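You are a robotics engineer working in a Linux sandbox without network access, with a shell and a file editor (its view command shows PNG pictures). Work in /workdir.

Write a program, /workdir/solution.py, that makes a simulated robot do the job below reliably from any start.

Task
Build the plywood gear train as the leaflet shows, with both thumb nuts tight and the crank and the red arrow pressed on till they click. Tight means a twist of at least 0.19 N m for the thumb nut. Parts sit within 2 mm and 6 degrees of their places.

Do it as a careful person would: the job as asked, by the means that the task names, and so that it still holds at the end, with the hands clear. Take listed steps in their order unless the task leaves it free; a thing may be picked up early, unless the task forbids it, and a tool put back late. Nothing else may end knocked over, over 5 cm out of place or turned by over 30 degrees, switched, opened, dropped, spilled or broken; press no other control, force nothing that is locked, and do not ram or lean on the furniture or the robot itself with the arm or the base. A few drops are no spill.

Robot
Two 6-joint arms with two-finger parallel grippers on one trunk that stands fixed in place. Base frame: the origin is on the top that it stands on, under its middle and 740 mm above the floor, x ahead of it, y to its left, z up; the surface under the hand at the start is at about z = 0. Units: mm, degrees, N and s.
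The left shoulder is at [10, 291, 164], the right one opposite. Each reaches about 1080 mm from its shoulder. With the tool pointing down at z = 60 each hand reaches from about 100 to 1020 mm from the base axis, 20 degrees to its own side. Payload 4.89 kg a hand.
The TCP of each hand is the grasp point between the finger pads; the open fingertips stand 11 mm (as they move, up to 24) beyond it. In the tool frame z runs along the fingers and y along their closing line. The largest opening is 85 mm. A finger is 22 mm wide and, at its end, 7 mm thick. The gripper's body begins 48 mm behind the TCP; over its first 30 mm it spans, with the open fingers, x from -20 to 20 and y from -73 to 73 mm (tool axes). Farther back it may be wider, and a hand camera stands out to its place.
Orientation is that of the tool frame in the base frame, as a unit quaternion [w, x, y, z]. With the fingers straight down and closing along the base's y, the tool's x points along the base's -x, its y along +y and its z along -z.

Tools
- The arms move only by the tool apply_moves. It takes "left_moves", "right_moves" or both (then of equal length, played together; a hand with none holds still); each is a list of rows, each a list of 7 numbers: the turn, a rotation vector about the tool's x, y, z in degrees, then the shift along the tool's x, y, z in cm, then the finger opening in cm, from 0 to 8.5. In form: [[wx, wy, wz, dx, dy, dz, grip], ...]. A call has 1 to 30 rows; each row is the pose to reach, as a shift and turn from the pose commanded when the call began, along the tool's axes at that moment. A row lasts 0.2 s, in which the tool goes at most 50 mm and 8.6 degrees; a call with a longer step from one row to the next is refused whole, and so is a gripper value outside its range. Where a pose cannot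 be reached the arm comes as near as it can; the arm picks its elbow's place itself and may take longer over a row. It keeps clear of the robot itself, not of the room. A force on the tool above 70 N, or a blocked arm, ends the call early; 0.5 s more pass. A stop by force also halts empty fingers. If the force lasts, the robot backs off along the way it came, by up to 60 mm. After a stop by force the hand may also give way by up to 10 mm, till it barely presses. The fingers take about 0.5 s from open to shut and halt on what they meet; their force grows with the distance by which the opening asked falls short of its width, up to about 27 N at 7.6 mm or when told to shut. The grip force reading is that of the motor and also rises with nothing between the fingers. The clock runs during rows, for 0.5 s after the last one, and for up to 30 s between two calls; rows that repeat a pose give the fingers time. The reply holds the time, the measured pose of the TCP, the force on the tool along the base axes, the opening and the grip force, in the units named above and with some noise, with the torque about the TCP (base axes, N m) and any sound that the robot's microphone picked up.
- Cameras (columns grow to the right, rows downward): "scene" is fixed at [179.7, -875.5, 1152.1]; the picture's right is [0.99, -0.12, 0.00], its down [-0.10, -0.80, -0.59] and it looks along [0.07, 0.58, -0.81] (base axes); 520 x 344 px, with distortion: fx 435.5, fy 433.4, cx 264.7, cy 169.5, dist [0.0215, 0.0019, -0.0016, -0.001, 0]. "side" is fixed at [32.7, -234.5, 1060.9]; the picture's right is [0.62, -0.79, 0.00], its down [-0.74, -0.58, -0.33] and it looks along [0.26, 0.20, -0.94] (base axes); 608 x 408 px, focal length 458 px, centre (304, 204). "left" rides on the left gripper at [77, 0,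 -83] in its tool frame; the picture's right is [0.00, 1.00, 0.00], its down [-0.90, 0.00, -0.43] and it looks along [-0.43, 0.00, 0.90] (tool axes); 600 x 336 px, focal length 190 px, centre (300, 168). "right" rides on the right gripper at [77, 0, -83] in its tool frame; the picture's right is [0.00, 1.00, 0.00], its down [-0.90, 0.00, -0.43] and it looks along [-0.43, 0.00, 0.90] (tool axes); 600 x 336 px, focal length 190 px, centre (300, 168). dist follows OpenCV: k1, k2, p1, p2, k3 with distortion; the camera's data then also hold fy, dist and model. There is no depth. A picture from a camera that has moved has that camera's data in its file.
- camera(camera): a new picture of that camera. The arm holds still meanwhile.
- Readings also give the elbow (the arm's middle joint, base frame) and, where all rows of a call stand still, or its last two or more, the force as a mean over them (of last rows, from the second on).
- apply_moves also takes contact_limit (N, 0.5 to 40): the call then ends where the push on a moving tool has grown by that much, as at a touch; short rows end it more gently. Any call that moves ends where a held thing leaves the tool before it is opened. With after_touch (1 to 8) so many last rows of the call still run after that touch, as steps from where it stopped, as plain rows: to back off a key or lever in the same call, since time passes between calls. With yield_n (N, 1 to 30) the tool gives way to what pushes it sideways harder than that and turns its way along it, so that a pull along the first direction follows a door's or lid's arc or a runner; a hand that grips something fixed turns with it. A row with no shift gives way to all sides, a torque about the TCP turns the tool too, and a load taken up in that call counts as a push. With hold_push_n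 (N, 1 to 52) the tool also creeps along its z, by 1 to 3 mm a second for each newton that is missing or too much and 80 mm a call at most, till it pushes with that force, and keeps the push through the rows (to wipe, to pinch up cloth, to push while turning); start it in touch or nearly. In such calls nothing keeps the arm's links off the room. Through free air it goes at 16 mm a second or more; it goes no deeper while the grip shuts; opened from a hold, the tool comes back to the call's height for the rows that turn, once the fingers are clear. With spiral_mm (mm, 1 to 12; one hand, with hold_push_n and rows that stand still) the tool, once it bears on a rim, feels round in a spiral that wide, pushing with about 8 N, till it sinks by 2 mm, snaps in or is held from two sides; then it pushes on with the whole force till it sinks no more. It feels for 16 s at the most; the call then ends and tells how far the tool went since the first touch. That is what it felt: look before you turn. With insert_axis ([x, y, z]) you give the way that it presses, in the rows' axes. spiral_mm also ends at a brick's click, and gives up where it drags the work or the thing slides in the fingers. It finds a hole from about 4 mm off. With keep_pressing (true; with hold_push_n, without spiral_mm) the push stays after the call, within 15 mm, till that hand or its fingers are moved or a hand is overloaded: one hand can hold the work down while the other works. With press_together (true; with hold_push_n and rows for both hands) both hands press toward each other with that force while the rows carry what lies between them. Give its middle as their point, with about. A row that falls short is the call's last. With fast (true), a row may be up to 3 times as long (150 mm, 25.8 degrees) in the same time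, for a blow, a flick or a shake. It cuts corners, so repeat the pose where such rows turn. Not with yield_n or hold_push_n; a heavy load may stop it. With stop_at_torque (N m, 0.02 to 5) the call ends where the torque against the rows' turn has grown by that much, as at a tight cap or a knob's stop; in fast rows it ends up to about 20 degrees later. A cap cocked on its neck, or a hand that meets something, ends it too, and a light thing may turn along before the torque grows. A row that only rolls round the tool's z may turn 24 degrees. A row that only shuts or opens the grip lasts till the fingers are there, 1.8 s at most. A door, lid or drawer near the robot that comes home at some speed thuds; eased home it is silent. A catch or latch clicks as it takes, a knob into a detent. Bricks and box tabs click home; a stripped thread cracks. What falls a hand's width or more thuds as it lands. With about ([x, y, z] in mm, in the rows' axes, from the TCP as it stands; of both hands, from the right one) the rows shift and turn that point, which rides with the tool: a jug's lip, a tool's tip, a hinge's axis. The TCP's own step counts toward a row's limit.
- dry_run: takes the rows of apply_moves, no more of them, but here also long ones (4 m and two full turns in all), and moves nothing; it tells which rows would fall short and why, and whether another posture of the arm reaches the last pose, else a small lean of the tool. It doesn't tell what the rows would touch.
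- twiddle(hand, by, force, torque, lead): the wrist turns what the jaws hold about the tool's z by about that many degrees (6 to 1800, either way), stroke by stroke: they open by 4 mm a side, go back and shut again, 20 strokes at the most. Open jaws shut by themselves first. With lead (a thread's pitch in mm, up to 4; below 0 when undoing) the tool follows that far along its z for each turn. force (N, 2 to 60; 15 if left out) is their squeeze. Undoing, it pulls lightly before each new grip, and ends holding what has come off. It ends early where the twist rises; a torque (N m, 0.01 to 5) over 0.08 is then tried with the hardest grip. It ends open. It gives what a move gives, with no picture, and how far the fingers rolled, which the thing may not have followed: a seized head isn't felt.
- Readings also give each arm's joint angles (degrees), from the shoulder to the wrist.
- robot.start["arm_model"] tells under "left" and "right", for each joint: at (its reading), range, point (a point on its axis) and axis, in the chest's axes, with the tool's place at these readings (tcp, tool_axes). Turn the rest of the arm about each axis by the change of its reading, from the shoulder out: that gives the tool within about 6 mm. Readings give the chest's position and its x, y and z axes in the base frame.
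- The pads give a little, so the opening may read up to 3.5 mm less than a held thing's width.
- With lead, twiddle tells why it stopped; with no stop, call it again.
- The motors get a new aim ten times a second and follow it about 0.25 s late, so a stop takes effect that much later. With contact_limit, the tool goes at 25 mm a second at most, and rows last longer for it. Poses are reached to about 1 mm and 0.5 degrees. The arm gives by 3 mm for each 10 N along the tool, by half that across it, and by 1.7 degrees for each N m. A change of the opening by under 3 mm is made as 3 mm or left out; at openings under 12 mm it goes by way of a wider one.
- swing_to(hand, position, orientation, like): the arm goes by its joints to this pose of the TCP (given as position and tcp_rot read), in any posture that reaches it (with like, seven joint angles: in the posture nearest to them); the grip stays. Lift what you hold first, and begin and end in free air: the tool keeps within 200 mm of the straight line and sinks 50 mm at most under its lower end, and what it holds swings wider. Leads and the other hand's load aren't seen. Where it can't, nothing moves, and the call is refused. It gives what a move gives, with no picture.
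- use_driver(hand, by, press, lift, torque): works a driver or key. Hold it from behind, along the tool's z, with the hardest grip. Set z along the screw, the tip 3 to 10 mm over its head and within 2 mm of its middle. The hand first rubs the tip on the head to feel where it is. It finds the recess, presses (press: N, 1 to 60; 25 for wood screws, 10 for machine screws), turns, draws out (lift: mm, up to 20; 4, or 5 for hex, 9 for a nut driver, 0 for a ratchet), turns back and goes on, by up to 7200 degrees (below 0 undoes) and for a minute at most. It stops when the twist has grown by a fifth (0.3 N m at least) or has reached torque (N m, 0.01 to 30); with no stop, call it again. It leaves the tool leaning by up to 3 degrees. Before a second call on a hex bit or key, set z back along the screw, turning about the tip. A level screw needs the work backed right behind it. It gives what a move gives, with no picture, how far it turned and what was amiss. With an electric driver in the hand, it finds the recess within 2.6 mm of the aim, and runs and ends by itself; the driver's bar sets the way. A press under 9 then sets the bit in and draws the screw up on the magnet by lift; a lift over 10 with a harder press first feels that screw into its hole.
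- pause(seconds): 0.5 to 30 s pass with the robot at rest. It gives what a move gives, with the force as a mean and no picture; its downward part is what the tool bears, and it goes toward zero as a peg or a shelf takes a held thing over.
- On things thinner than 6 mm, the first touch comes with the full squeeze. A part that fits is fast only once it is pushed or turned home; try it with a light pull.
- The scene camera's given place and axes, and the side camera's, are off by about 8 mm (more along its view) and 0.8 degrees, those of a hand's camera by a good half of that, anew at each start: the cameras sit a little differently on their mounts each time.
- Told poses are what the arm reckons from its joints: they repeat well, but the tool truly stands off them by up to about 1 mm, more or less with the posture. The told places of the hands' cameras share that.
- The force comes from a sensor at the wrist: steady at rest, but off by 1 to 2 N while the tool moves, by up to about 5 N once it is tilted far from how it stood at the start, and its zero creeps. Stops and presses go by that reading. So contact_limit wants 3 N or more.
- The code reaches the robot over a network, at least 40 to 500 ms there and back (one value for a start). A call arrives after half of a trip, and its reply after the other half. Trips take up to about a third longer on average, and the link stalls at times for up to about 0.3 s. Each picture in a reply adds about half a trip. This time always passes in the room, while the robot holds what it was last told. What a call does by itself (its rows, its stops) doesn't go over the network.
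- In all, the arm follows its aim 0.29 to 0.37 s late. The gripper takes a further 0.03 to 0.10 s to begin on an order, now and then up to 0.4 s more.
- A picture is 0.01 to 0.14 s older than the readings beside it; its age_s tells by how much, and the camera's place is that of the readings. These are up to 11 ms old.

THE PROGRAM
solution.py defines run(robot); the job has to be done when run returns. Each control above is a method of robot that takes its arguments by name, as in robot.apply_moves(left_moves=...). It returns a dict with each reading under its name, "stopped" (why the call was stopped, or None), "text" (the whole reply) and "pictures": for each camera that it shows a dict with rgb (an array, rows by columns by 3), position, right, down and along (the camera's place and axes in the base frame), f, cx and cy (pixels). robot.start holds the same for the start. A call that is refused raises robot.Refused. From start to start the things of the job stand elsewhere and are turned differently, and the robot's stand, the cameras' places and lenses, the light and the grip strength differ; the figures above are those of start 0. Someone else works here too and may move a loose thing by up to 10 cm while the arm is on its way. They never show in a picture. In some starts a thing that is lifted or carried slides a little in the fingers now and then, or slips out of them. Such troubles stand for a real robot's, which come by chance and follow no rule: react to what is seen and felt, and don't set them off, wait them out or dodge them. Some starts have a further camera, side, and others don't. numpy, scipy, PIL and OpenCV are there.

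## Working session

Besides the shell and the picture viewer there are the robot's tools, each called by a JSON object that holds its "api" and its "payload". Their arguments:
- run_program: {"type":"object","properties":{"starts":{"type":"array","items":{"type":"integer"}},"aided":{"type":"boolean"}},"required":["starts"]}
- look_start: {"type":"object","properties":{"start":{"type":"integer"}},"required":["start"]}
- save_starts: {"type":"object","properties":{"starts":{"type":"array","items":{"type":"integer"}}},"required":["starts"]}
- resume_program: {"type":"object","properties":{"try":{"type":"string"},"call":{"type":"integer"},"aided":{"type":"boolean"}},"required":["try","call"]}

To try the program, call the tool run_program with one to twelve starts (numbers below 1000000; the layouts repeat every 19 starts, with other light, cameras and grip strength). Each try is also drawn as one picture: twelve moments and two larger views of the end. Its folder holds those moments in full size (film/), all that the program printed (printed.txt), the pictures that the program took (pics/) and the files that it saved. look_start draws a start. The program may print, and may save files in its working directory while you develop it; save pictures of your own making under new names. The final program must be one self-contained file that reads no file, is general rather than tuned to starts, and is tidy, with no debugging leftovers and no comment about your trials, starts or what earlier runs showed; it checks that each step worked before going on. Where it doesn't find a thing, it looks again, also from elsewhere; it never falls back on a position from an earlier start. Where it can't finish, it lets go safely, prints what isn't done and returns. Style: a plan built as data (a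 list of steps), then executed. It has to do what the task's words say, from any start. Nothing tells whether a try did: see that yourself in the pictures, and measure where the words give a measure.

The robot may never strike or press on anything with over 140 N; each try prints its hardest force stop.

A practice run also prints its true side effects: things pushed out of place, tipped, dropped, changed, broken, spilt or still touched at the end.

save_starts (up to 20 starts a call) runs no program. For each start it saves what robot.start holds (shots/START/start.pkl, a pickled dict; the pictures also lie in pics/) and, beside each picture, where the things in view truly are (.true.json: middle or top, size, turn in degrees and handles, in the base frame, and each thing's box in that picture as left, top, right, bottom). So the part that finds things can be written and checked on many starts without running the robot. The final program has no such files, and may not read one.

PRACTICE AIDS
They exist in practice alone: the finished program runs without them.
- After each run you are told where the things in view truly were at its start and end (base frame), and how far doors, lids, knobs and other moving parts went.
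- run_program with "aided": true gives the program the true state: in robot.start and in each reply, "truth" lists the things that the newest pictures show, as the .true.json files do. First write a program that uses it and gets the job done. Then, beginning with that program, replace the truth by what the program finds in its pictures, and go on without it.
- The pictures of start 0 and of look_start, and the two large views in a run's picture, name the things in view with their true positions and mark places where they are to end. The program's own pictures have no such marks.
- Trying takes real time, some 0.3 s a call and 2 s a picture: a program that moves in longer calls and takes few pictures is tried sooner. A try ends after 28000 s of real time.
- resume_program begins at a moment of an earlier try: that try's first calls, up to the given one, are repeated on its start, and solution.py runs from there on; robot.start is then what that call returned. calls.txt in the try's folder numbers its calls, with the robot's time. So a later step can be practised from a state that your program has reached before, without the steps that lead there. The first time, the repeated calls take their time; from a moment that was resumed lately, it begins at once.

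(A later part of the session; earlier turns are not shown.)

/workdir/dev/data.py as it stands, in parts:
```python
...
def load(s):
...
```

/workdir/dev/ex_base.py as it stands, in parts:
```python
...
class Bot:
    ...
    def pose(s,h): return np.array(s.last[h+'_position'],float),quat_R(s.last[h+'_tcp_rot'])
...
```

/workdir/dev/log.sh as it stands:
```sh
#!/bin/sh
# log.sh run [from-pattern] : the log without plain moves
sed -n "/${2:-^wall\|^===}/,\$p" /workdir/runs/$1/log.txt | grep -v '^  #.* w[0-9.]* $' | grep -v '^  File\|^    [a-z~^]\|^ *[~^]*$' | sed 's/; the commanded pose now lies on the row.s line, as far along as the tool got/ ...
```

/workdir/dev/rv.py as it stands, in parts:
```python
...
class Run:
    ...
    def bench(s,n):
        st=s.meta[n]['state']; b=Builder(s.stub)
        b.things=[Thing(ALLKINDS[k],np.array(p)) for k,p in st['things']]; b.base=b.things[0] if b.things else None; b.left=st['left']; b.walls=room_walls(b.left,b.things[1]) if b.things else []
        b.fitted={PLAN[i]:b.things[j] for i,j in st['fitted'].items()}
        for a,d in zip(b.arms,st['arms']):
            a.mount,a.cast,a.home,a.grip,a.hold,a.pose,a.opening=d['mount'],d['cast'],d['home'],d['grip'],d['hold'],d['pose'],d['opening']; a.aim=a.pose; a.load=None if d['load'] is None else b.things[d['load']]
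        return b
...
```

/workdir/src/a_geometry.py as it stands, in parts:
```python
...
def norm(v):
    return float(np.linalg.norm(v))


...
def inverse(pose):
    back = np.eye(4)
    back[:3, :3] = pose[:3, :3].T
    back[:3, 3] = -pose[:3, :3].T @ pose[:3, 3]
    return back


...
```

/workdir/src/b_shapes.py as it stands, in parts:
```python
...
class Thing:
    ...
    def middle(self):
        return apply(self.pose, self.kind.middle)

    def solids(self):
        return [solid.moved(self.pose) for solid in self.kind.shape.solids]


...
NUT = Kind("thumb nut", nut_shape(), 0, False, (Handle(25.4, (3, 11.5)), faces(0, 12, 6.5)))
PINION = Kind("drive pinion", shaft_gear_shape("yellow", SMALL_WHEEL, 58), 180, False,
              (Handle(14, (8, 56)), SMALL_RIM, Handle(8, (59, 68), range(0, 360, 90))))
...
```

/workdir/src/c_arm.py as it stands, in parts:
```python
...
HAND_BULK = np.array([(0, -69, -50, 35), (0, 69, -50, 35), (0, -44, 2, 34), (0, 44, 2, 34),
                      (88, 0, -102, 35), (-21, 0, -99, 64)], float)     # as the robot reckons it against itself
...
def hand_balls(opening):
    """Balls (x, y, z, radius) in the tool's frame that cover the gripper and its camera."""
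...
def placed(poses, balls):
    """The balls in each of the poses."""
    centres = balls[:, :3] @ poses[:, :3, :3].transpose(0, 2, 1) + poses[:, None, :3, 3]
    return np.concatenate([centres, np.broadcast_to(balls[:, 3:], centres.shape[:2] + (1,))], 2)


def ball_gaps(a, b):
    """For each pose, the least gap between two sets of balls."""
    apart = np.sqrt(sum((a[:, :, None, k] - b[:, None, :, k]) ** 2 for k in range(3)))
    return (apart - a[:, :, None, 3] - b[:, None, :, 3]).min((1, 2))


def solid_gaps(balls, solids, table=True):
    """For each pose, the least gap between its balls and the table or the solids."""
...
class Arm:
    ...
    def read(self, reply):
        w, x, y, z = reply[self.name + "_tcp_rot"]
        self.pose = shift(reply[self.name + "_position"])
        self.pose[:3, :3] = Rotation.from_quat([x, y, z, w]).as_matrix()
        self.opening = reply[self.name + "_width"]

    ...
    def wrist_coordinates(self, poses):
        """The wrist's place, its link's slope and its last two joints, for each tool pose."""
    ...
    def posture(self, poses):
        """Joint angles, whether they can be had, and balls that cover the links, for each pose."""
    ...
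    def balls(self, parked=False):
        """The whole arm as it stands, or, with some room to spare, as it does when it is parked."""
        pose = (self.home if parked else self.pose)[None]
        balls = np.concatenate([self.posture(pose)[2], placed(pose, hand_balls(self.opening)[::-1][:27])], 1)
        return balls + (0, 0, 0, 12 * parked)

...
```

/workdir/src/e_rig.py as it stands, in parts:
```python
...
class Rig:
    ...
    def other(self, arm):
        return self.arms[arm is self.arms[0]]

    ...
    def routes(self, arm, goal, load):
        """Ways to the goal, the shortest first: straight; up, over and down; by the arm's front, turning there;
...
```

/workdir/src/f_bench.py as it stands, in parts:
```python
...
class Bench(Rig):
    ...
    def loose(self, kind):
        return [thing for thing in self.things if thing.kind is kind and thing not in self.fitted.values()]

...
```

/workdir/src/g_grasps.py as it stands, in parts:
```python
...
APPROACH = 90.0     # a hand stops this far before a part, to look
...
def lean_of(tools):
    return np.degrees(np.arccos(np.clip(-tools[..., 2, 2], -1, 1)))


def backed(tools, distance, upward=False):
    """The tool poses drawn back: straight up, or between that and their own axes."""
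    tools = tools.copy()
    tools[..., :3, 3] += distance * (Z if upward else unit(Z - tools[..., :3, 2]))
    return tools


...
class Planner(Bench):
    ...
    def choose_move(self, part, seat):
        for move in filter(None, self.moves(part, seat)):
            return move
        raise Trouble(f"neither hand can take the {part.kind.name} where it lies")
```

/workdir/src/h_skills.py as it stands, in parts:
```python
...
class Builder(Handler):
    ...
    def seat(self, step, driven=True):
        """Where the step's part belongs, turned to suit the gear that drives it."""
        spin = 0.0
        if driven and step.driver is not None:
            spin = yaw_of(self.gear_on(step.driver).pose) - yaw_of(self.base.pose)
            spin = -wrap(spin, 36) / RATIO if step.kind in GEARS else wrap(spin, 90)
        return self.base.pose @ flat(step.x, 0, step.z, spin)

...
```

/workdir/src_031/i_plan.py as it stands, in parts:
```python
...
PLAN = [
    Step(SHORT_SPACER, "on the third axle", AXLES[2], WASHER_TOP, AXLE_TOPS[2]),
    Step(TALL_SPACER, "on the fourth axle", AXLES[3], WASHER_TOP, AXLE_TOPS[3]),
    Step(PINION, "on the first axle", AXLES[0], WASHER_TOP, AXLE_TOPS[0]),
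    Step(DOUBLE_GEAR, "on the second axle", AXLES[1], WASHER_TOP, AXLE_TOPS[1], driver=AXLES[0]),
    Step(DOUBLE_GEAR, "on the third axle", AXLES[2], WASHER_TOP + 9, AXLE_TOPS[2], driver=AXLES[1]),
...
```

```bash
cd /workdir && sh dev/log.sh 031_start205 "=== step 2" 230 | awk '/=== step 3/{exit}{print}' | grep -v "sups\|dry_run every\|felt False"
```

```text
=== step 2 the drive pinion on the first axle call 119 clock 223.1
 spot 122 0.78 drive pinion c[153.93 544.9   10.8 ] yaw -85.4 tilt 105.6 ~err[-1.1  0.9 -0.2] yaw -88 tilt 101
 spot 133 0.72 drive pinion c[154.02 544.93  11.64] yaw -87.5 tilt 101.1 ~err[-1.   0.9  0.6] yaw -88 tilt 101
 round 4 drive pinion c[154.03 544.94  11.71] yaw -87.5 tilt 101.1 ~err[-1.   0.9  0.7] yaw -88 tilt 101
 move left interim lean 39/39 worth 0.77 width 14 open 30 daring 0 goal [489.43 537.42  18.65] tilt 101
TROUBLE #142 the fingers did not close on the drive pinion as they should
the drive pinion on the first axle: the fingers did not close on the drive pinion as they should
 spot 146 0.80 drive pinion c[154.72 545.03  11.7 ] yaw -89.7 tilt 101.0 ~err[0.7 1.  0.7] yaw -89 tilt 101
 spot 156 0.75 drive pinion c[154.44 545.37  12.21] yaw -89.8 tilt 100.8 ~err[0.4 1.4 1.2] yaw -89 tilt 101
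 round 4 drive pinion c[154.46 545.38  12.25] yaw -89.7 tilt 100.8 ~err[0.5 1.4 1.3] yaw -89 tilt 101
 move left interim lean 22/22 worth 1.42 width 14 open 30 daring 0 goal [503.39 505.87  18.28] tilt 101
 load 167 sup 0.45 d [ 0.8 -0.2  0. ] [-0.  -0.1 -0.4] drive pinion c[469.16 510.06 102.33] yaw -89.7 tilt 100.6 ~err[0.2 1.1 1.3] yaw -89 tilt 101
  #168 328s  l30 contact=4 p[483.4 512.1  31.5] F[ 0.2 -0.3  1. ] T[ 0.08  0.   -0.05] w14.0 stopped in row 30 (left hand): TOUCH
   felt True miss [-0.   0.5  3.4] h -21.8
 spot 173 0.68 drive pinion c[470.49 509.92  16.65] yaw 93.5 tilt 104.8 ~err[0.5 0.9 4.6] yaw -88 tilt 101
 spot 182 0.68 drive pinion c[470.28 510.35  13.2 ] yaw 92.4 tilt 102.0 ~err[0.3 1.4 1.2] yaw -88 tilt 101
 round 4 drive pinion c[470.17 509.89  12.43] yaw 92.0 tilt 101.7 ~err[0.2 0.9 0.4] yaw -88 tilt 101
 move left interim lean 32/55 worth 0.95 width 14 open 30 daring 0 goal [467.71 518.56   4.53] tilt 15
  #191 365s  l19  p[465.5 527.3 132.6] F[ 1.1  0.  -1. ] T[-0.17  0.11 -0.07] w0.0 stopped in row 19 (left hand): the held thing left the tool
TROUBLE #191 the drive pinion slipped out of the fingers
the drive pinion on the first axle: the drive pinion slipped out of the fingers
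 spot 195 0.79 drive pinion c[566.93 582.57  13.05] yaw -65.2 tilt 101.5 ~err[-0.1  1.6  1.1] yaw -66 tilt 101
 spot 198 0.76 drive pinion c[567.25 582.94  12.32] yaw -65.3 tilt 101.5 ~err[0.2 1.9 0.3] yaw -66 tilt 101
 spot 209 0.81 drive pinion c[567.26 582.52  13.  ] yaw -65.4 tilt 101.4 ~err[0.3 1.5 1. ] yaw -66 tilt 101
 round 4 drive pinion c[567.25 582.5   13.05] yaw -65.5 tilt 101.4 ~err[0.2 1.5 1. ] yaw -66 tilt 101
 move left interim lean 6/6 worth 2.18 width 14 open 30 daring 0 goal [437.77 500.57  18.99] tilt 101
 load 220 sup 0.63 d [-0.3 -0.3 -0.7] [-1.1 -3.1  0.6] drive pinion c[470.12 509.93 102.91] yaw -68.0 tilt 98.2 ~err[0.1 0.9 0.9] yaw -68 tilt 98
  #221 422s  l30 contact=4 p[465.4 511.3  30.3] F[ 0.5 -0.1  1.6] T[0.03 0.07 0.  ] w14.0 stopped in row 30 (left hand): TOUCH
   felt True miss [0.4 0.1 2.6] h -22.4
 spot 226 0.69 drive pinion c[470.28 510.47  11.73] yaw -65.5 tilt 101.0 ~err[0.3 1.5 0.7] yaw -66 tilt 101
 spot 235 0.73 drive pinion c[470.09 510.5   12.73] yaw -66.1 tilt 100.4 ~err[0.1 1.5 1.7] yaw -66 tilt 101
 round 4 drive pinion c[470.08 510.49  12.78] yaw -66.1 tilt 100.4 ~err[0.1 1.5 1.8] yaw -66 tilt 101
 move left interim lean 21/66 worth 0.87 width 14 open 30 daring 0 goal [467.71 428.56   4.53] tilt 15
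TROUBLE #243 there is no clear way for the left hand
the drive pinion on the first axle: there is no clear way for the left hand
 load 247 sup 0.44 d [-0.2 -0.1  0.1] [-0.   0.4  0.2] drive pinion c[470.15 510.41 102.67] yaw -66.3 tilt 100.1 ~err[0.2 1.4 1.7] yaw -66 tilt 101
  #248 465s  l30 contact=4 p[471.  512.4  31.5] F[ 0.5 -0.1  1.7] T[ 0.05  0.01 -0.03] w13.6 stopped in row 30 (left hand): TOUCH
   felt True miss [ 0.1 -0.1  3.1] h -21.9
 spot 253 0.62 drive pinion c[470.27 510.9   12.23] yaw -66.1 tilt 101.2 ~err[0.3 1.9 1.2] yaw -66 tilt 101
 spot 262 0.72 drive pinion c[470.4  510.97  12.02] yaw -66.3 tilt 100.4 ~err[0.4 2.  1. ] yaw -66 tilt 101
 round 4 drive pinion c[470.4  510.98  12.  ] yaw -66.3 tilt 100.4 ~err[0.4 2.  1. ] yaw -66 tilt 101
 move left interim lean 21/66 worth 0.87 width 14 open 30 daring 0 goal [467.71 428.56   4.53] tilt 15
TROUBLE #270 there is no clear way for the left hand
the drive pinion on the first axle: there is no clear way for the left hand
 load 274 sup 0.47 d [-0.3 -0.3  0. ] [-0.   0.3 -0.1] drive pinion c[469.67 511.34 102.  ] yaw -66.3 tilt 100.0 ~err[-0.3  1.3  1. ] yaw -66 tilt 101
  #275 509s  l30 contact=4 p[471.6 512.8  31.5] F[ 0.4 -0.5  1.3] T[ 0.08  0.02 -0.05] w13.6 stopped in row 30 (left hand): TOUCH
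   felt True miss [0.6 0.2 3. ] h -22.2
 spot 280 0.72 drive pinion c[471.47 511.53  17.85] yaw 118.1 tilt 105.9 ~err[0.5 1.5 6.8] yaw -66 tilt 101
 spot 289 0.80 drive pinion c[471.64 511.5   12.02] yaw -65.4 tilt 101.1 ~err[0.6 1.5 1. ] yaw -66 tilt 101
 round 4 drive pinion c[471.56 511.6   11.82] yaw -66.1 tilt 100.5 ~err[0.6 1.6 0.8] yaw -66 tilt 101
 move left interim lean 21/66 worth 0.87 width 14 open 30 daring 0 goal [467.71 428.56   4.53] tilt 15
  #298 544s  l18  p[463.6 489.5 111.9] F[0.3 0.3 0.3] T[-0.01  0.05 -0.01] w0.0 heard: thud | stopped in row 5 (left hand): the held thing left the tool
TROUBLE #298 the drive pinion slipped out of the fingers
the drive pinion on the first axle: the drive pinion slipped out of the fingers
 spot 302 0.80 drive pinion c[502.02 497.51  12.67] yaw 98.1 tilt 106.2 ~err[0.  1.5 1.7] yaw 10 tilt 102
 spot 305 0.61 drive pinion c[501.88 497.52  11.8 ] yaw 97.8 tilt 102.5 ~err[-0.1  1.5  0.8] yaw 10 tilt 102
 spot 314 0.65 drive pinion c[502.19 497.83  11.64] yaw -79.9 tilt 102.1 ~err[0.2 1.8 0.6] yaw 10 tilt 102
 round 4 drive pinion c[502.12 497.6   11.95] yaw -175.9 tilt 101.8 ~err[0.1 1.6 1. ] yaw 10 tilt 102
 move left interim lean 12/60 worth 1.12 width 14 open 30 daring 0 goal [448.56 239.83   8.75] tilt 30
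 load 325 sup 0.52 d [-0.8 -0.1  0. ] [-0.   0.5 -0.5] drive pinion c[439.79 225.69 127.69] yaw -120.0 tilt 29.4 ~err[ 0.8  1.7 -0.3] yaw 61 tilt 29
  #326 592s  l29 contact=4 p[447.  238.3  52.2] F[-0.2 -0.9  0.8] T[ 0.06  0.03 -0.02] w14.0 stopped in row 29 (left hand): TOUCH
   felt True miss [-0.   0.8  2.7] h 3.9
 spot 331 0.71 drive pinion c[444.43 231.01  34.25] yaw 12.0 tilt 0.0 ~err[1.4 1.  0.3] yaw 84 tilt 0
 spot 341 0.64 drive pinion c[444.4  231.02  34.26] yaw 12.0 tilt 0.0 ~err[1.4 1.  0.3] yaw 84 tilt 0
 round 4 drive pinion c[444.4  231.02  34.26] yaw 84.0 tilt 0.0 ~err[1.4 1.  0.3] yaw 84 tilt 0
 move left direct lean 0/0 worth 2.33 width 14 open 30 daring 0 goal [319.95 203.32  21.8 ] tilt 0
 load 352 sup 0.59 d [-0.9 -0.4 -0. ] [-0.1  0.1  0.4] drive pinion c[320.45 204.56 142.88] yaw -97.3 tilt 0.1 ~err[ 1.5  0.6 -0.1] yaw -97 tilt 0
 base sup [0.55, 0.54, 0.55, 0.4, 0.39] d [0.3  0.34] -0.02 err[1.8 1.2 0. ] yaw -97 tilt 0
 load 355 sup 0.58 d [-0.  0. -0.] [-0.1  0.1 -0. ] drive pinion c[320.34 203.22  87.19] yaw -96.7 tilt 0.2 ~err[1.3 1.2 0.2] yaw -97 tilt 0
 base sup [0.58, 0.57, 0.58, 0.43, 0.37] d [-0.15 -0.06] 0.07 err[1.6 1.1 0. ] yaw -97 tilt 0
  #356 650s  l12 contact=8.0 p[319.5 203.1  70.9] F[ 0.8 -0.4  1.1] T[0.05 0.05 0.  ] w14.0 stopped in row 12 (left hand): TOUCH
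   felt True miss [-0.2  0.1  6.2] h 22.0
 base sup [0.54, 0.54, 0.54, 0.41, 0.33] d [-0.08  0.47] -0.08 err[1.5 1.6 0. ] yaw -97 tilt 0
 onpin 359 0.3 drive pinion c[319.85 203.98  56.38] yaw -96.9 tilt 0.2 ~err[1.9 1.  0.4] yaw -97 tilt 0
 done None local [ 0.1  -0.18  0.33] spin -0.1 drive pinion c[319.85 203.98  56.38] yaw -96.9 tilt 0.2 ~err[1.9 1.  0.4] yaw -97 tilt 0
```

```bash
cd /workdir && for a in "204 327" "207 87" "208 165" "206 380"; do set -- $a; echo "--- $1"; grep -n "" runs/031_start$1/log.txt | grep -B22 -A8 "TROUBLE #$2" | cut -d: -f2- | cut -c1-210 | grep -v "dry_run every"; done
```

```text
--- 204
   sups find_on_pin [0.69, 0.69, 0.69, 0.28, 0.19, 0.13, 0.13, 0.13, 0.12] 
  #306 562s  r4  p[280.1 -86.5 167.2]  w32.3 
 done None local [-0.24 -0.   -0.25] spin -0.1 bridge plate c[281.06 -86.07  58.75] yaw 173.4 tilt 0.0 ~err[ 0.1 -0.1 -0.2] yaw 173 tilt 0
=== step 9 the thumb nut tight on the first post call 306 clock 561.6
  #307 564s  r6  p[ 165.3 -239.1  122.2]  w32.3 
 spot 309 0.68 thumb nut c[ 189.61 -242.18    7.78] yaw -52.4 tilt 173.1 ~err[-0.4 -0.2  1.8] yaw 148 tilt 180
  #310 566s  r3  p[ 163.5 -239.6   61.9]  w32.3 
  #313 574s  r30  p[ 167.9 -260.3  171.2]  w32.3 
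  #314 579s  r17  p[ 178.2 -266.7   62.6]  w32.3 
  #317 582s  r5  p[ 195.9 -268.    61.8]  w32.3 
 spot 319 0.68 thumb nut c[ 189.71 -242.01    6.  ] yaw -49.3 tilt 180.0 ~err[-0.3 -0.   0. ] yaw 148 tilt 180
 round 4 thumb nut c[ 189.71 -242.01    6.  ] yaw -47.7 tilt 180.0 ~err[-0.3 -0.   0. ] yaw 148 tilt 180
   sups walk_round [0.48, 0.27] 
 move right interim lean 50/40 worth 0.07 width 25 open 41 daring 0 goal [ 467.  -354.8   15.6] tilt 90
  #320 599s  r1  p[ 196.1 -268.    61.9]  w41.5 
  #321 603s  r19  p[ 239.4 -244.8  107.9]  w41.5 
  #325 611s  r29 contact=6.0 p[ 201.2 -242.    26.1]  w41.5 
   felt False miss [-0.1  0.4 -0.1] 
  #326 613s  r1  p[ 201.4 -241.9   26.2]  w25.8 
   sups seize [0.54, 0.49] 
  #327 615s  r4  p[ 239.1 -243.5  108.3]  w25.8 
TROUBLE #327 there is no clear way for the right hand
the thumb nut tight on the first post: there is no clear way for the right hand
  #328 616s  r4  p[ 239.3 -243.7  198.1]  w25.8 
  #329 618s  r3  p[ 201.  -242.7  116.1]  w25.8 
 load 331 sup 0.64 d [-1.2 -0.   1.1] [-0.   0.7  0. ] thumb nut c[ 189.17 -242.49   94.47] yaw -46.8 tilt 179.3 ~err[ 0.2 -0.5 -1.5] yaw 148 tilt 180
  #332 626s  r29 contact=4 p[ 200.7 -242.3   26.7] F[ 0.3 -0.4  2. ] T[ 0.06 -0.1   0.03] w25.8 stopped in row 29 (right hand): the force on the tool changed by as much as was asked; the commanded pose now lies
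   felt True miss [-0.5  0.1  1.7] h -1.3
  #333 627s  r1  p[ 200.7 -242.3   26.6]  w35.7 
  #334 628s  r4  p[ 201.1 -242.5  116.3]  w35.7 
--- 207
 found drive pinion c[465.27 243.96  34.25] yaw 25.7 tilt 0.0 ~err[ 0.3 -0.   0.3] yaw 26 tilt 0
 found arrow c[ 193.28 -391.6     6.  ] yaw 27.4 tilt 0.0 ~err[ 0.3  0.4 -0. ] yaw 27 tilt 0
 found crank c[ 322.37 -359.74   26.75] yaw -51.3 tilt 0.0 ~err[ 0.4  0.3 -0.3] yaw -52 tilt 0
 found thumb nut c[ 230.11 -342.46    6.  ] yaw 25.7 tilt 180.0 ~err[ 0.1  0.5 -0. ] yaw -37 tilt 180
 found thumb nut c[ 339.76 -429.35   22.  ] yaw -87.9 tilt 0.0 ~err[ 0.8  0.6 -0. ] yaw 1 tilt 0
 found pillar sleeve c[ 324.43 -284.     34.  ] yaw 157.6 tilt 0.0 ~err[ 0.4  0.  -0. ] yaw -147 tilt 0
 found pillar sleeve c[ 420.9  -154.81   18.  ] yaw -155.1 tilt 0.0 ~err[-0.1  0.2  0. ] yaw -84 tilt 0
 found short spacer c[242.47 458.31   4.5 ] yaw 30.0 tilt 180.0 ~err[ 0.5  0.3 -0.5] yaw 131 tilt 0
 found tall spacer c[274.08 312.18  25.  ] yaw -124.1 tilt 0.0 ~err[ 0.1  0.2 -0. ] yaw -90 tilt 0
=== step 0 the short spacer on the third axle call 74 clock 115.0
  #75 147s  r4  p[ 330.1 -500.6  260.1]  w85.2 
  #76 148s  l4  p[272.3 464.9 120.4]  w85.2 
 spot 78 0.72 short spacer c[242.15 458.26   4.5 ] yaw 30.0 tilt 180.0 ~err[ 0.1  0.3 -0.5] yaw 131 tilt 0
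 move left direct lean 20/20 worth 1.17 width 20 open 36 daring 0 goal [318.63 -29.88  30.8 ] tilt 180
  #79 151s  l1  p[272.3 464.9 120.8]  w36.3 
  #80 153s  l6  p[256.2 454.5 117. ]  w36.3 
  #84 161s  l29 contact=6.0 p[240.7 458.1  28.5]  w36.3 
   felt False miss [-0.6 -0.4  0.3] 
  #85 162s  l1  p[240.7 458.1  28.5]  w0.0 
  #86 164s  l1  p[240.7 458.1  28.5]  w36.0 
  #87 165s  l4  p[256.6 454.7 117.1]  w36.0 
TROUBLE #87 the fingers did not close on the short spacer as they should
the short spacer on the third axle: the fingers did not close on the short spacer as they should
  #88 166s  l4  p[255.8 454.2 206.7]  w36.0 
  #89 168s  l3  p[270.4 446.7 120.3]  w36.0 
 spot 91 0.76 short spacer c[201.49 405.28   4.5 ] yaw 155.7 tilt 0.0 ~err[ 0.5  0.3 -0.5] yaw 132 tilt 0
  #92 170s  l2  p[247.9 388.4 113.9]  w36.0 
 spot 94 0.74 short spacer c[201.5  405.08   4.5 ] yaw 155.7 tilt 0.0 ~err[ 0.5  0.1 -0.5] yaw 132 tilt 0
  #95 173s  l1  p[250.2 388.2  88.2]  w36.0 
  #98 175s  l2  p[252.1 396.8  88.3]  w36.0 
--- 208
 load 148 sup 0.6 d [-0. -0. -0.] [-0.   0.1  0.2] drive pinion c[ 261.96 -115.2    88.06] yaw 66.9 tilt 0.3 ~err[-0.  -0.2  0.1] yaw -113 tilt 0
 base sup [0.66, 0.66, 0.66, 0.4, 0.38] d [-0.16  0.06] 0.14 err[-0.2  0.6  0. ] yaw 67 tilt 0
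  #149 278s  l13 contact=8.0 p[ 262.4 -115.5   71. ] F[ 0.9 -0.4  1.1] T[0.05 0.13 0.01] w14.0 stopped in row 13 (left hand): the force on the tool changed by as much as was asked; the commanded pose now lies o
   felt True miss [ 0.1 -0.6  6.2] h 22.0
  #150 280s  l1  p[ 262.4 -114.3   71.2]  w23.9 
 base sup [0.64, 0.64, 0.64, 0.35, 0.35] d [ 0.06 -0.21] -0.03 err[-0.1  0.4  0. ] yaw 67 tilt 0
 onpin 152 0.5 drive pinion c[ 262.21 -115.59   56.55] yaw 67.6 tilt 0.1 ~err[0.2 0.4 0.6] yaw -113 tilt 0
   sups find_on_pin [0.57, 0.54, 0.31, 0.29, 0.26, 0.28, 0.26, 0.24] 
  #153 283s  l4  p[ 262.1 -114.9  161.4]  w23.9 
 done None local [-0.08 -0.01  0.5 ] spin 0.3 drive pinion c[ 262.21 -115.59   56.55] yaw 67.6 tilt 0.1 ~err[0.2 0.4 0.6] yaw -113 tilt 0
=== step 3 the double gear on the second axle call 153 clock 282.7
  #154 285s  l8  p[244.9 176.6 134. ]  w23.9 
 spot 156 0.91 double gear c[235.14 143.91  23.5 ] yaw -29.1 tilt 0.0 ~err[ 0.1 -0.1 -0.5] yaw 111 tilt 0
 move left direct lean 0/0 worth 2.24 width 34 open 50 daring 0 goal [278.68 -76.22  21.8 ] tilt 0
  #157 288s  l1  p[244.9 176.6 133.9]  w50.0 
  #158 291s  l13  p[234.8 144.2 136.7]  w50.0 
  #162 299s  l29 contact=6.0 p[235.4 143.9  46.8]  w50.0 
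   felt False miss [ 0.4 -0.1  0.2] 
  #163 301s  l1  p[235.4 143.9  46.8]  w0.0 
  #164 302s  l1  p[235.4 143.9  46.7]  w50.4 
  #165 304s  l4  p[235.2 144.1 137. ]  w50.4 
TROUBLE #165 the fingers did not close on the double gear as they should
the double gear on the second axle: the fingers did not close on the double gear as they should
  #166 305s  l4  p[234.7 144.4 226.5]  w50.4 
  #167 306s  l3  p[265.6 130.2 133.5]  w50.4 
 spot 169 1.01 double gear c[281.1  196.08  23.5 ] yaw 117.8 tilt 0.0 ~err[ 0.1  0.1 -0.5] yaw 118 tilt 0
  #170 309s  l3  p[277.3 201.6 137.7]  w50.4 
 spot 172 0.96 double gear c[281.08 196.15  23.5 ] yaw 117.8 tilt 0.0 ~err[ 0.1  0.1 -0.5] yaw 118 tilt 0
  #173 312s  l2  p[318.2 177.8  67. ]  w50.4 
  #176 316s  l9  p[311.2 225.5  67.8]  w50.4 
--- 206
   sups find_on_pin [0.47, 0.48, 0.48, 0.48] 
  #358 686s  r13 contact=6.0 p[211.7  65.6  95. ]  w38.5 
   felt False miss [0.2 0.5 0.5] 
  #359 752s twiddle r0 hand=right by=1440.0 torque=0.27 lead=1.0 p[211.   64.6  91.4] F[-0.1 -0.1  0.8] T[0.   0.   0.02] w38.5 fingers rolled: 1170.0 | strokes: 7
  #360 812s twiddle r0 hand=right by=963.98 torque=0.27 lead=1.0 p[210.9  64.4  88.1] F[-0.2 -0.3  0.3] T[0.02 0.   0.02] w38.5 fingers rolled: 900.0 | strokes: 6
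  #361 835s twiddle r0 hand=right by=360.0 torque=0.27 lead=0.05 p[210.5  63.1  88.1] F[-0.7 -0.1  0.6] T[ 0.01 -0.06  0.02] w38.5 fingers rolled: 81.0 | strokes: 3 | stopped: the twist at the wrist rose to the
 base sup [0.59, 0.59, 0.59, 0.38, 0.34] d [-0.47 -1.62] 0.55 err[-0.2 -0.7  0. ] yaw -1 tilt 0
 onpin 363 -0.1 thumb nut c[211.01  62.39  67.91] yaw 134.0 tilt 0.0 ~err[-1.  -0.6 -0.1] yaw 27 tilt 0
   sups find_on_pin [0.5, 0.51, 0.21, 0.21] 
  #364 838s  r4  p[210.3  62.6 178.2]  w38.5 
 done None local [ 0.05 -0.01 -0.09] spin 0.1 thumb nut c[211.01  62.39  67.91] yaw 134.0 tilt 0.0 ~err[-1.  -0.6 -0.1] yaw 27 tilt 0
=== step 10 the thumb nut tight on the second post call 364 clock 837.8
  #365 841s  r11  p[ 452.9 -248.8  117.3]  w38.5 
 spot 367 0.73 thumb nut c[ 430.62 -238.26    6.  ] yaw -129.6 tilt 0.0 ~err[-0.4 -0.3 -0. ] yaw 5 tilt 0
  #368 844s  r3  p[ 456.3 -249.8   56. ]  w38.5 
  #371 848s  r10  p[ 449.4 -217.9   55.4]  w38.5 
  #374 852s  r10  p[ 417.8 -213.5   55.8]  w38.5 
 round 4 thumb nut c[ 430.57 -238.28    6.  ] yaw -127.2 tilt 0.0 ~err[ 6.6 63.7 -0. ] yaw 6 tilt 0
   sups walk_round [0.16, 0.13] 
 move right direct lean 0/0 worth 1.96 width 25 open 41 daring 0 goal [434.72  58.27  62.  ] tilt 0
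  #377 855s  r1  p[ 417.8 -213.5   55.8]  w41.1 
  #378 860s  r22  p[ 430.4 -238.5  116.4]  w41.1 
TROUBLE #380 the thumb nut seems to have moved
the thumb nut tight on the second post: the thumb nut seems to have moved
  #381 863s  r4  p[ 430.3 -238.6  206.6]  w41.1 
  #382 865s  r3  p[ 448.4 -254.3  117.6]  w41.1 
 spot 384 0.87 thumb nut c[ 423.51 -301.81    6.  ] yaw -80.1 tilt 0.0 ~err[-0.5  0.2 -0. ] yaw 6 tilt 0
  #385 868s  r3  p[ 409.7 -293.9  119.4]  w41.1 
 spot 387 0.85 thumb nut c[ 423.59 -301.9     6.  ] yaw -80.3 tilt 0.0 ~err[-0.4  0.1  0. ] yaw 6 tilt 0
  #388 870s  r2  p[ 444.4 -321.1   55. ]  w41.1 
  #391 874s  r10  p[ 448.2 -288.5   55.7]  w41.1 
```

```bash
cd /workdir && export OMP_NUM_THREADS=1 OPENBLAS_NUM_THREADS=1 && cat > dev/x3.py <<'E'
exec(open('/workdir/dev/rv.py').read())
np.set_printoptions(precision=1,suppress=True,linewidth=200)
def why(b,arm,pose,load,solids):
    poses=pose[None]; j,possible,links=arm.posture(poses); hand=placed(poses,np.vstack([HAND_BULK,load[::5]+(0,0,0,15)]))
    return 'j%s poss %d self %.0f wrist %.0f other %.0f links %.0f gap %.1f'%(j[0],possible[0],ball_gaps(hand,links[:,:15])[0],ball_gaps(links[:,26:],links[:,:13])[0],ball_gaps(np.concatenate([links[:,9:],hand],1),b.other(arm).balls())[0],solid_gaps(links[:,15:],solids)[0],solid_gaps(placed(poses,np.vstack([hand_balls(arm.opening),load])),solids)[0])
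for name,n,kind,place,i in(('031_start205',243,PINION,(470,510),2),('031_start204',327,NUT,(190,-242),9)):
    r=Run(name); n0=max(k for k in r.meta if k<n); b=r.bench(n0); part=min(b.loose(kind),key=lambda t:norm(t.middle[:2]-place))
    for a in b.arms: a.pose=a.home
    m=b.choose_move(part,b.seat(PLAN[i])); arm=m.arm; print(name,lean_of(part.pose@m.grasp),lean_of(m.goal@m.grasp),m.goal[:3,3])
    arm.pose=backed(part.pose@m.grasp,APPROACH); arm.load=part; arm.hold=inverse(m.grasp); arm.opening=m.width
    goal=backed(m.goal@m.grasp,APPROACH,True); load=placed(arm.hold[None],kind.balls)[0]; solids=b.solids(part)
    here,there=b.gaps(arm,np.array([arm.pose,goal]),arm.opening,solids,load); print(here,there,arm.wrist_coordinates(np.array([arm.pose,goal])))
    print(' start',why(b,arm,arm.pose,load,solids)); print(' goal ',why(b,arm,goal,load,solids))
    for k,way in enumerate(b.routes(arm,goal,load)):
        gaps=b.gaps(arm,way,arm.opening,solids,load); gone,left=(np.linalg.norm(way[:,:3,3]-p[:3,3],axis=1) for p in(arm.pose,goal))
        needed=np.minimum(15,np.minimum(np.where(gone<130,here,15),np.where(left<130,there,15))-1); bad=np.flatnonzero(gaps<needed)
        if k%4==0 or not len(bad): print(k,len(way),(bad[0],bad[-1],len(bad),why(b,arm,way[bad[len(bad)//2]],load,solids)) if len(bad) else 'OK')
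        if not len(bad): break
E
python dev/x3.py
```

```text
031_start205 21.21746126629844 65.5478471853141 [467.7 428.6   4.5]
89.36589131785325 90.0 [[558.2 568.2 346.3 111.2  89.7 165. ]
 [474.8 659.7 229.9 148.3  52.1  25. ]]
 start j[-31.5   9.8 111.   99.5  89.7 165. ] poss 1 self 299 wrist 270 other 412 links 215 gap 89.4
 goal  j[-46.3  15.4 115.9  73.   52.1  25. ] poss 1 self 190 wrist 256 other 470 links 169 gap 90.0
0 123 OK
031_start204 50.000328573294624 39.999999999999986 [ 467.  -354.8   15.6]
81.56805732489195 81.20583784726709 [[ 424.5 -253.1  263.4  139.7   84.     5. ]
 [ 382.1 -207.7  302.6   76.3  127.9   68.3]]
 start j[  5.1   1.4 128.1  79.7  84.    5. ] poss 1 self 99 wrist 212 other 389 links 192 gap 81.6
 goal  j[ 13.1   3.2 138.9 155.9 127.9  68.3] poss 1 self 234 wrist 161 other 403 links 139 gap 81.2
0 114 OK
```

```bash
cd /workdir && python -c "
import pickle
s=pickle.load(open('shots/0/start.pkl','rb')); print(s['arm_model']['right']['range'])"; cat dev/x_dry2.py | head -40; grep -h "fall short\|robot's body" runs/02[5-9]*/log.txt runs/03*/log.txt | cut -c1-330 | head -20
```

```text
[[-170.0, 170.0], [-95.0, 112.0], [0.0, 0.0], [2.0, 164.0], [-66.0, 273.0], [-170.0, 170.0], [-175.0, 175.0]]
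def experiment(b,step):
    import pickle,time,re
    t0=time.time(); part=b.loose(ARROW)[0]; arm=b.arms[1]; out=[]
    b.park(b.arms[0]); b.daring=40; C=[]
    for p in b.picks(arm,part,True):
        if p.opening-p.width==8:
            T=part.pose@p.grasps; seen=set()
            for t in T:
                key=tuple(t[:3,[0,2]].round(2).ravel())
                if key not in seen: seen.add(key); C.append((t,p.opening,p.width))
    P=np.array([c[0] for c in C]); g=ball_gaps(placed(P,HAND_BULK),arm.posture(P)[2][:,:15])
    print(len(C),'candidates')
    for i in np.argsort(-g)[:45]:
        if time.time()-t0>600: break
        T,op,w=C[i]; b.set_grip(arm,op); arm.caution=CAUTION
        if not b.go(arm,backed(T,APPROACH)): print('no way',i); continue
        level=unit(-T[:3,2]*(1,1,0)); level=unit(level-T[:3,1]*(level@T[:3,1]))
        ways=[T[None],creeping(arm.aim,T),straight(shift(-50*T[:3,2])@T,T,2.5),straight(shift(40*unit(level+.3*Z))@T,T,2.5)]
        res=[]
        for way in ways:
            t=b.robot.robot.dry_run(**rows_for(arm,way))['text'].split('\ntruth')[0]
            res.append('ok' if t.startswith('every') else re.search(r'row [\d, ]+',t).group(0)[4:7]+'/%d'%len(way)+('A' if 'another' in t else ''))
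        print('w',w,T[:3,3].round(1),T[:3,2].round(2),T[:3,0].round(2),'gap %.0f'%g[i],res)
    raise RuntimeError('done')
Builder.attempt=lambda b,step,arm:experiment(b,step)
  #454 1192s  r30  p[ 184.5 -363.4  112.9] F[-0.5 -0.7  0.4] T[ 0.13 -0.02 -0.07] w30.2 right hand out of reach, approached as far as the arm can: row 2 (row 2: the arm would meet the robot's body; short by 4.0 mm and 5.0 degrees)
  #455 1193s  r30  p[ 184.6 -363.4  112.9] F[-0.3 -0.9  0.6] T[ 0.14 -0.01 -0.09] w30.2 right hand out of reach, approached as far as the arm can: row 1 (row 1: the arm would meet the robot's body; short by 5.0 mm and 7.0 degrees)
  #456 1194s  r30  p[ 184.6 -363.4  112.9] F[-0.5 -0.7  0.7] T[ 0.13 -0.03 -0.08] w30.2 right hand out of reach, approached as far as the arm can: row 1 (row 1: the arm would meet the robot's body; short by 5.0 mm and 7.0 degrees)
  #458 1196s  r11  p[ 184.6 -363.4  112.9] F[ 0.  -0.9  0.6] T[ 0.15  0.02 -0.09] w30.2 right hand out of reach, approached as far as the arm can: row 1 (row 1: the arm would meet the robot's body; short by 19.0 mm and 8.0 degrees)
  #459 1198s  r11  p[ 184.6 -363.4  112.9] F[-0.5 -0.2  0.5] T[ 0.07 -0.02 -0.03] w30.2 right hand out of reach, approached as far as the arm can: row 1 (row 1: the arm would meet the robot's body; short by 19.0 mm and 8.0 degrees)
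  #460 1199s  r11  p[ 184.6 -363.4  112.9] F[-0.2 -1.   0.4] T[ 0.13  0.02 -0.09] w30.2 right hand out of reach, approached as far as the arm can: row 1 (row 1: the arm would meet the robot's body; short by 19.0 mm and 8.0 degrees)
  #462 1201s  r20  p[ 184.6 -363.4  112.9] F[-0.3 -0.5  0.8] T[ 0.1  -0.02 -0.06] w30.2 right hand out of reach, approached as far as the arm can: row 1 (row 1: the arm would meet the robot's body; short by 1.0 mm and 8.0 degrees)
  #464 1203s  r30  p[ 184.6 -363.4  112.9] F[-0.2 -1.   0.5] T[ 0.14  0.01 -0.09] w30.2 right hand out of reach, approached as far as the arm can: row 1 (row 1: the arm would meet the robot's body; short by 7.0 mm and 7.0 degrees)
  #465 1204s  r30  p[ 184.6 -363.4  112.9] F[-0.2 -0.9  0.5] T[ 0.15  0.   -0.09] w30.2 right hand out of reach, approached as far as the arm can: row 1 (row 1: the arm would meet the robot's body; short by 7.0 mm and 7.0 degrees)
  #466 1205s  r30  p[ 184.6 -363.4  112.9] F[-0.2 -0.7  0.9] T[ 0.13 -0.02 -0.08] w30.2 right hand out of reach, approached as far as the arm can: row 1 (row 1: the arm would meet the robot's body; short by 7.0 mm and 7.0 degrees)
  #468 1207s  r14  p[ 184.6 -363.4  112.9] F[-0.3 -0.8  0.9] T[ 0.12 -0.03 -0.08] w30.2 right hand out of reach, approached as far as the arm can: row 1 (row 1: the arm would meet the robot's body; short by 24.0 mm and 7.0 degrees)
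  #469 1208s  r14  p[ 184.6 -363.4  112.9] F[ 0.  -0.6  0.2] T[ 0.12  0.05 -0.06] w30.2 right hand out of reach, approached as far as the arm can: row 1 (row 1: the arm would meet the robot's body; short by 24.0 mm and 7.0 degrees)
  #470 1209s  r14  p[ 184.6 -363.4  112.9] F[-0.3 -0.6  0.6] T[ 0.1   0.   -0.06] w30.2 right hand out of reach, approached as far as the arm can: row 1 (row 1: the arm would meet the robot's body; short by 24.0 mm and 7.0 degrees)
  #472 1211s  r22  p[ 184.6 -363.4  112.9] F[-0.2 -0.8  0.7] T[ 0.13 -0.01 -0.08] w30.2 right hand out of reach, approached as far as the arm can: row 1 (row 1: the arm would meet the robot's body; short by 0.0 mm and 8.0 degrees)
  #449 dry_run right hand would fall short: row 20, 21, 22, 23, 24, 25, 26, 27, 28, 29 (row 20: the arm would meet the robot's body; short by 5.0 mm and 0.0 degrees; another posture of the arm reaches the last pose)
  #454 dry_run right hand would fall short: row 20, 21, 22, 23, 24, 25, 26, 27, 28, 29 (row 20: the arm would meet the robot's body; short by 5.0 mm and 0.0 degrees; another posture of the arm reaches the last pose)
  #459 dry_run right hand would fall short: row 21, 22, 23, 24, 25, 26, 27, 28, 29 (row 21: the arm would meet the robot's body; short by 5.0 mm and 0.0 degrees; another posture of the arm reaches the last pose)
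  #467 dry_run right hand would fall short: row 23, 24, 25, 26, 27, 28, 29 (row 23: the arm would meet the robot's body; short by 6.0 mm and 0.0 degrees; another posture of the arm reaches the last pose)
  #839 2051s  r30 contact=4 p[ 257.5 -270.7   56.2] F[0.8 0.  1.3] T[-0.07  0.09  0.02] w12.1 right hand out of reach, approached as far as the arm can: row 29 (row 29: the arm would meet the robot's body; short by 6.0 mm and 0.0 degrees)
  #880 dry_run right hand would fall short: row 25, 26, 27, 28 (row 25: the arm would meet the robot's body; short by 3.0 mm and 0.0 degrees; no clear posture reaches the last pose from here; it does with the tool t
```

```bash
cd /workdir && for s in 200 201 202 203 204 205 206 207 208 209 210 211; do echo $s; grep " done .*double gear" runs/031_start$s/log.txt | cut -c1-170; done
```

```text
200
 done None local [-0.11  0.01  0.1 ] spin 0.0 double gear c[277.8   58.65  29.4 ] yaw 33.6 tilt 0.0 ~err[-0.2 -0.4 -0.6] yaw -147 tilt 0
 done None local [ 0.23 -0.18  0.27] spin -0.1 double gear c[313.37  82.2   38.57] yaw -146.5 tilt 0.2 ~err[ 0.4  0.2 -0.4] yaw 33 tilt 0
201
 done None local [ 0.56  0.21 -1.35] spin -0.1 double gear c[290.39  59.    27.95] yaw 11.6 tilt 0.3 ~err[ 1.4 -0.  -2. ] yaw 12 tilt 0
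 done None local [-0.21  0.06  0.04] spin -0.4 double gear c[248.25  50.41  38.34] yaw -168.7 tilt 0.1 ~err[ 0.3  0.4 -0.7] yaw 11 tilt 0
202
 done None local [-0.12 -0.18  0.32] spin -0.1 double gear c[340.33 -21.09  29.62] yaw 26.1 tilt 0.1 ~err[ 0.3 -0.1 -0.4] yaw 26 tilt 0
 done None local [ 0.48  0.05 -0.25] spin 0.2 double gear c[301.39 -40.39  38.05] yaw -153.6 tilt 0.3 ~err[ 0.4 -0.4 -0.9] yaw -154 tilt 0
203
 done None local [ 0.53  0.16 -1.09] spin 0.2 double gear c[320.03 117.37  28.21] yaw 90.1 tilt 0.4 ~err[ 0.   1.4 -1.8] yaw -90 tilt 0
 done None local [ 0.27  0.06 -0.03] spin 0.4 double gear c[320.14  73.89  38.27] yaw 90.4 tilt 0.2 ~err[ 0.1 -0.1 -0.7] yaw 90 tilt 0
204
 done None local [-0.06 -0.02  0.34] spin -0.2 double gear c[259.99 -83.57  29.64] yaw 173.3 tilt 0.1 ~err[-0.   0.4 -0.4] yaw -7 tilt 0
 done None local [ 0.12 -0.11  0.34] spin -0.2 double gear c[302.45 -88.56  38.64] yaw -6.7 tilt 0.1 ~err[ 0.5  0.4 -0.4] yaw -7 tilt 0
205
 done None local [-0.04  0.26  0.62] spin -0.2 double gear c[314.82 161.31  29.92] yaw -97.0 tilt 0.1 ~err[ 0.8  1.3 -0.1] yaw 83 tilt 0
 done None local [0.26 0.07 0.37] spin 0.5 double gear c[310.09 118.53  38.67] yaw -96.2 tilt 0.2 ~err[ 1.1  0.5 -0.3] yaw 84 tilt 0
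206
 done None local [-0.09  0.03  0.25] spin 0.1 double gear c[302.61  62.81  29.56] yaw 178.4 tilt 0.0 ~err[-0.4 -0.2 -0.4] yaw 178 tilt 0
 done None local [-0.21 -0.23 -0.03] spin 0.0 double gear c[344.88  61.15  38.27] yaw -1.7 tilt 0.0 ~err[-0.1  0.2 -0.7] yaw 178 tilt 0
207
 done None local [ 0.53  0.06 -1.15] spin 0.1 double gear c[324.74  13.36  28.14] yaw -98.7 tilt 0.3 ~err[-0.3  0.4 -1.9] yaw -99 tilt 0
 done None local [0.11 0.18 0.23] spin 0.2 double gear c[317.99 -29.66  38.53] yaw 81.5 tilt 0.1 ~err[-0.  -0.7 -0.5] yaw 81 tilt 0
208
 done None local [-0.14  0.12  0.36] spin 0.1 double gear c[278.67 -76.39  29.66] yaw -112.7 tilt 0.1 ~err[-0.3 -0.4 -0.3] yaw -113 tilt 0
 done None local [ 0.22 -0.13  0.37] spin 0.0 double gear c[295.63 -36.99  38.67] yaw 67.3 tilt 0.1 ~err[ 0.6  0.  -0.3] yaw 67 tilt 0
209
 done None local [ 0.06 -0.    0.31] spin -0.3 double gear c[307.48 -42.91  29.61] yaw 169.6 tilt 0.1 ~err[ 0.5  0.1 -0.4] yaw 170 tilt 0
 done None local [0.11 0.03 0.63] spin -0.4 double gear c[265.37 -35.16  38.93] yaw 169.5 tilt 0.1 ~err[-0.6 -0.2 -0.1] yaw -11 tilt 0
210
 done None local [0.01 0.19 0.09] spin 0.0 double gear c[306.35  58.85  29.39] yaw -87.4 tilt 0.0 ~err[-0.6 -0.1 -0.6] yaw 93 tilt 0
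 done None local [0.2  0.19 0.37] spin 0.4 double gear c[308.67  16.22  38.67] yaw -86.9 tilt 0.1 ~err[-0.3  0.2 -0.3] yaw 93 tilt 0
211
 done None local [ 0.57  0.1  -1.8 ] spin 0.2 double gear c[253.48  32.36  27.5 ] yaw 175.9 tilt 0.4 ~err[ 1.5  0.4 -2.5] yaw 176 tilt 0
 done None local [ 0.2  -0.2   0.27] spin -0.6 double gear c[209.65  35.49  38.57] yaw 175.2 tilt 0.2 ~err[-0.3 -0.5 -0.4] yaw -5 tilt 0
```

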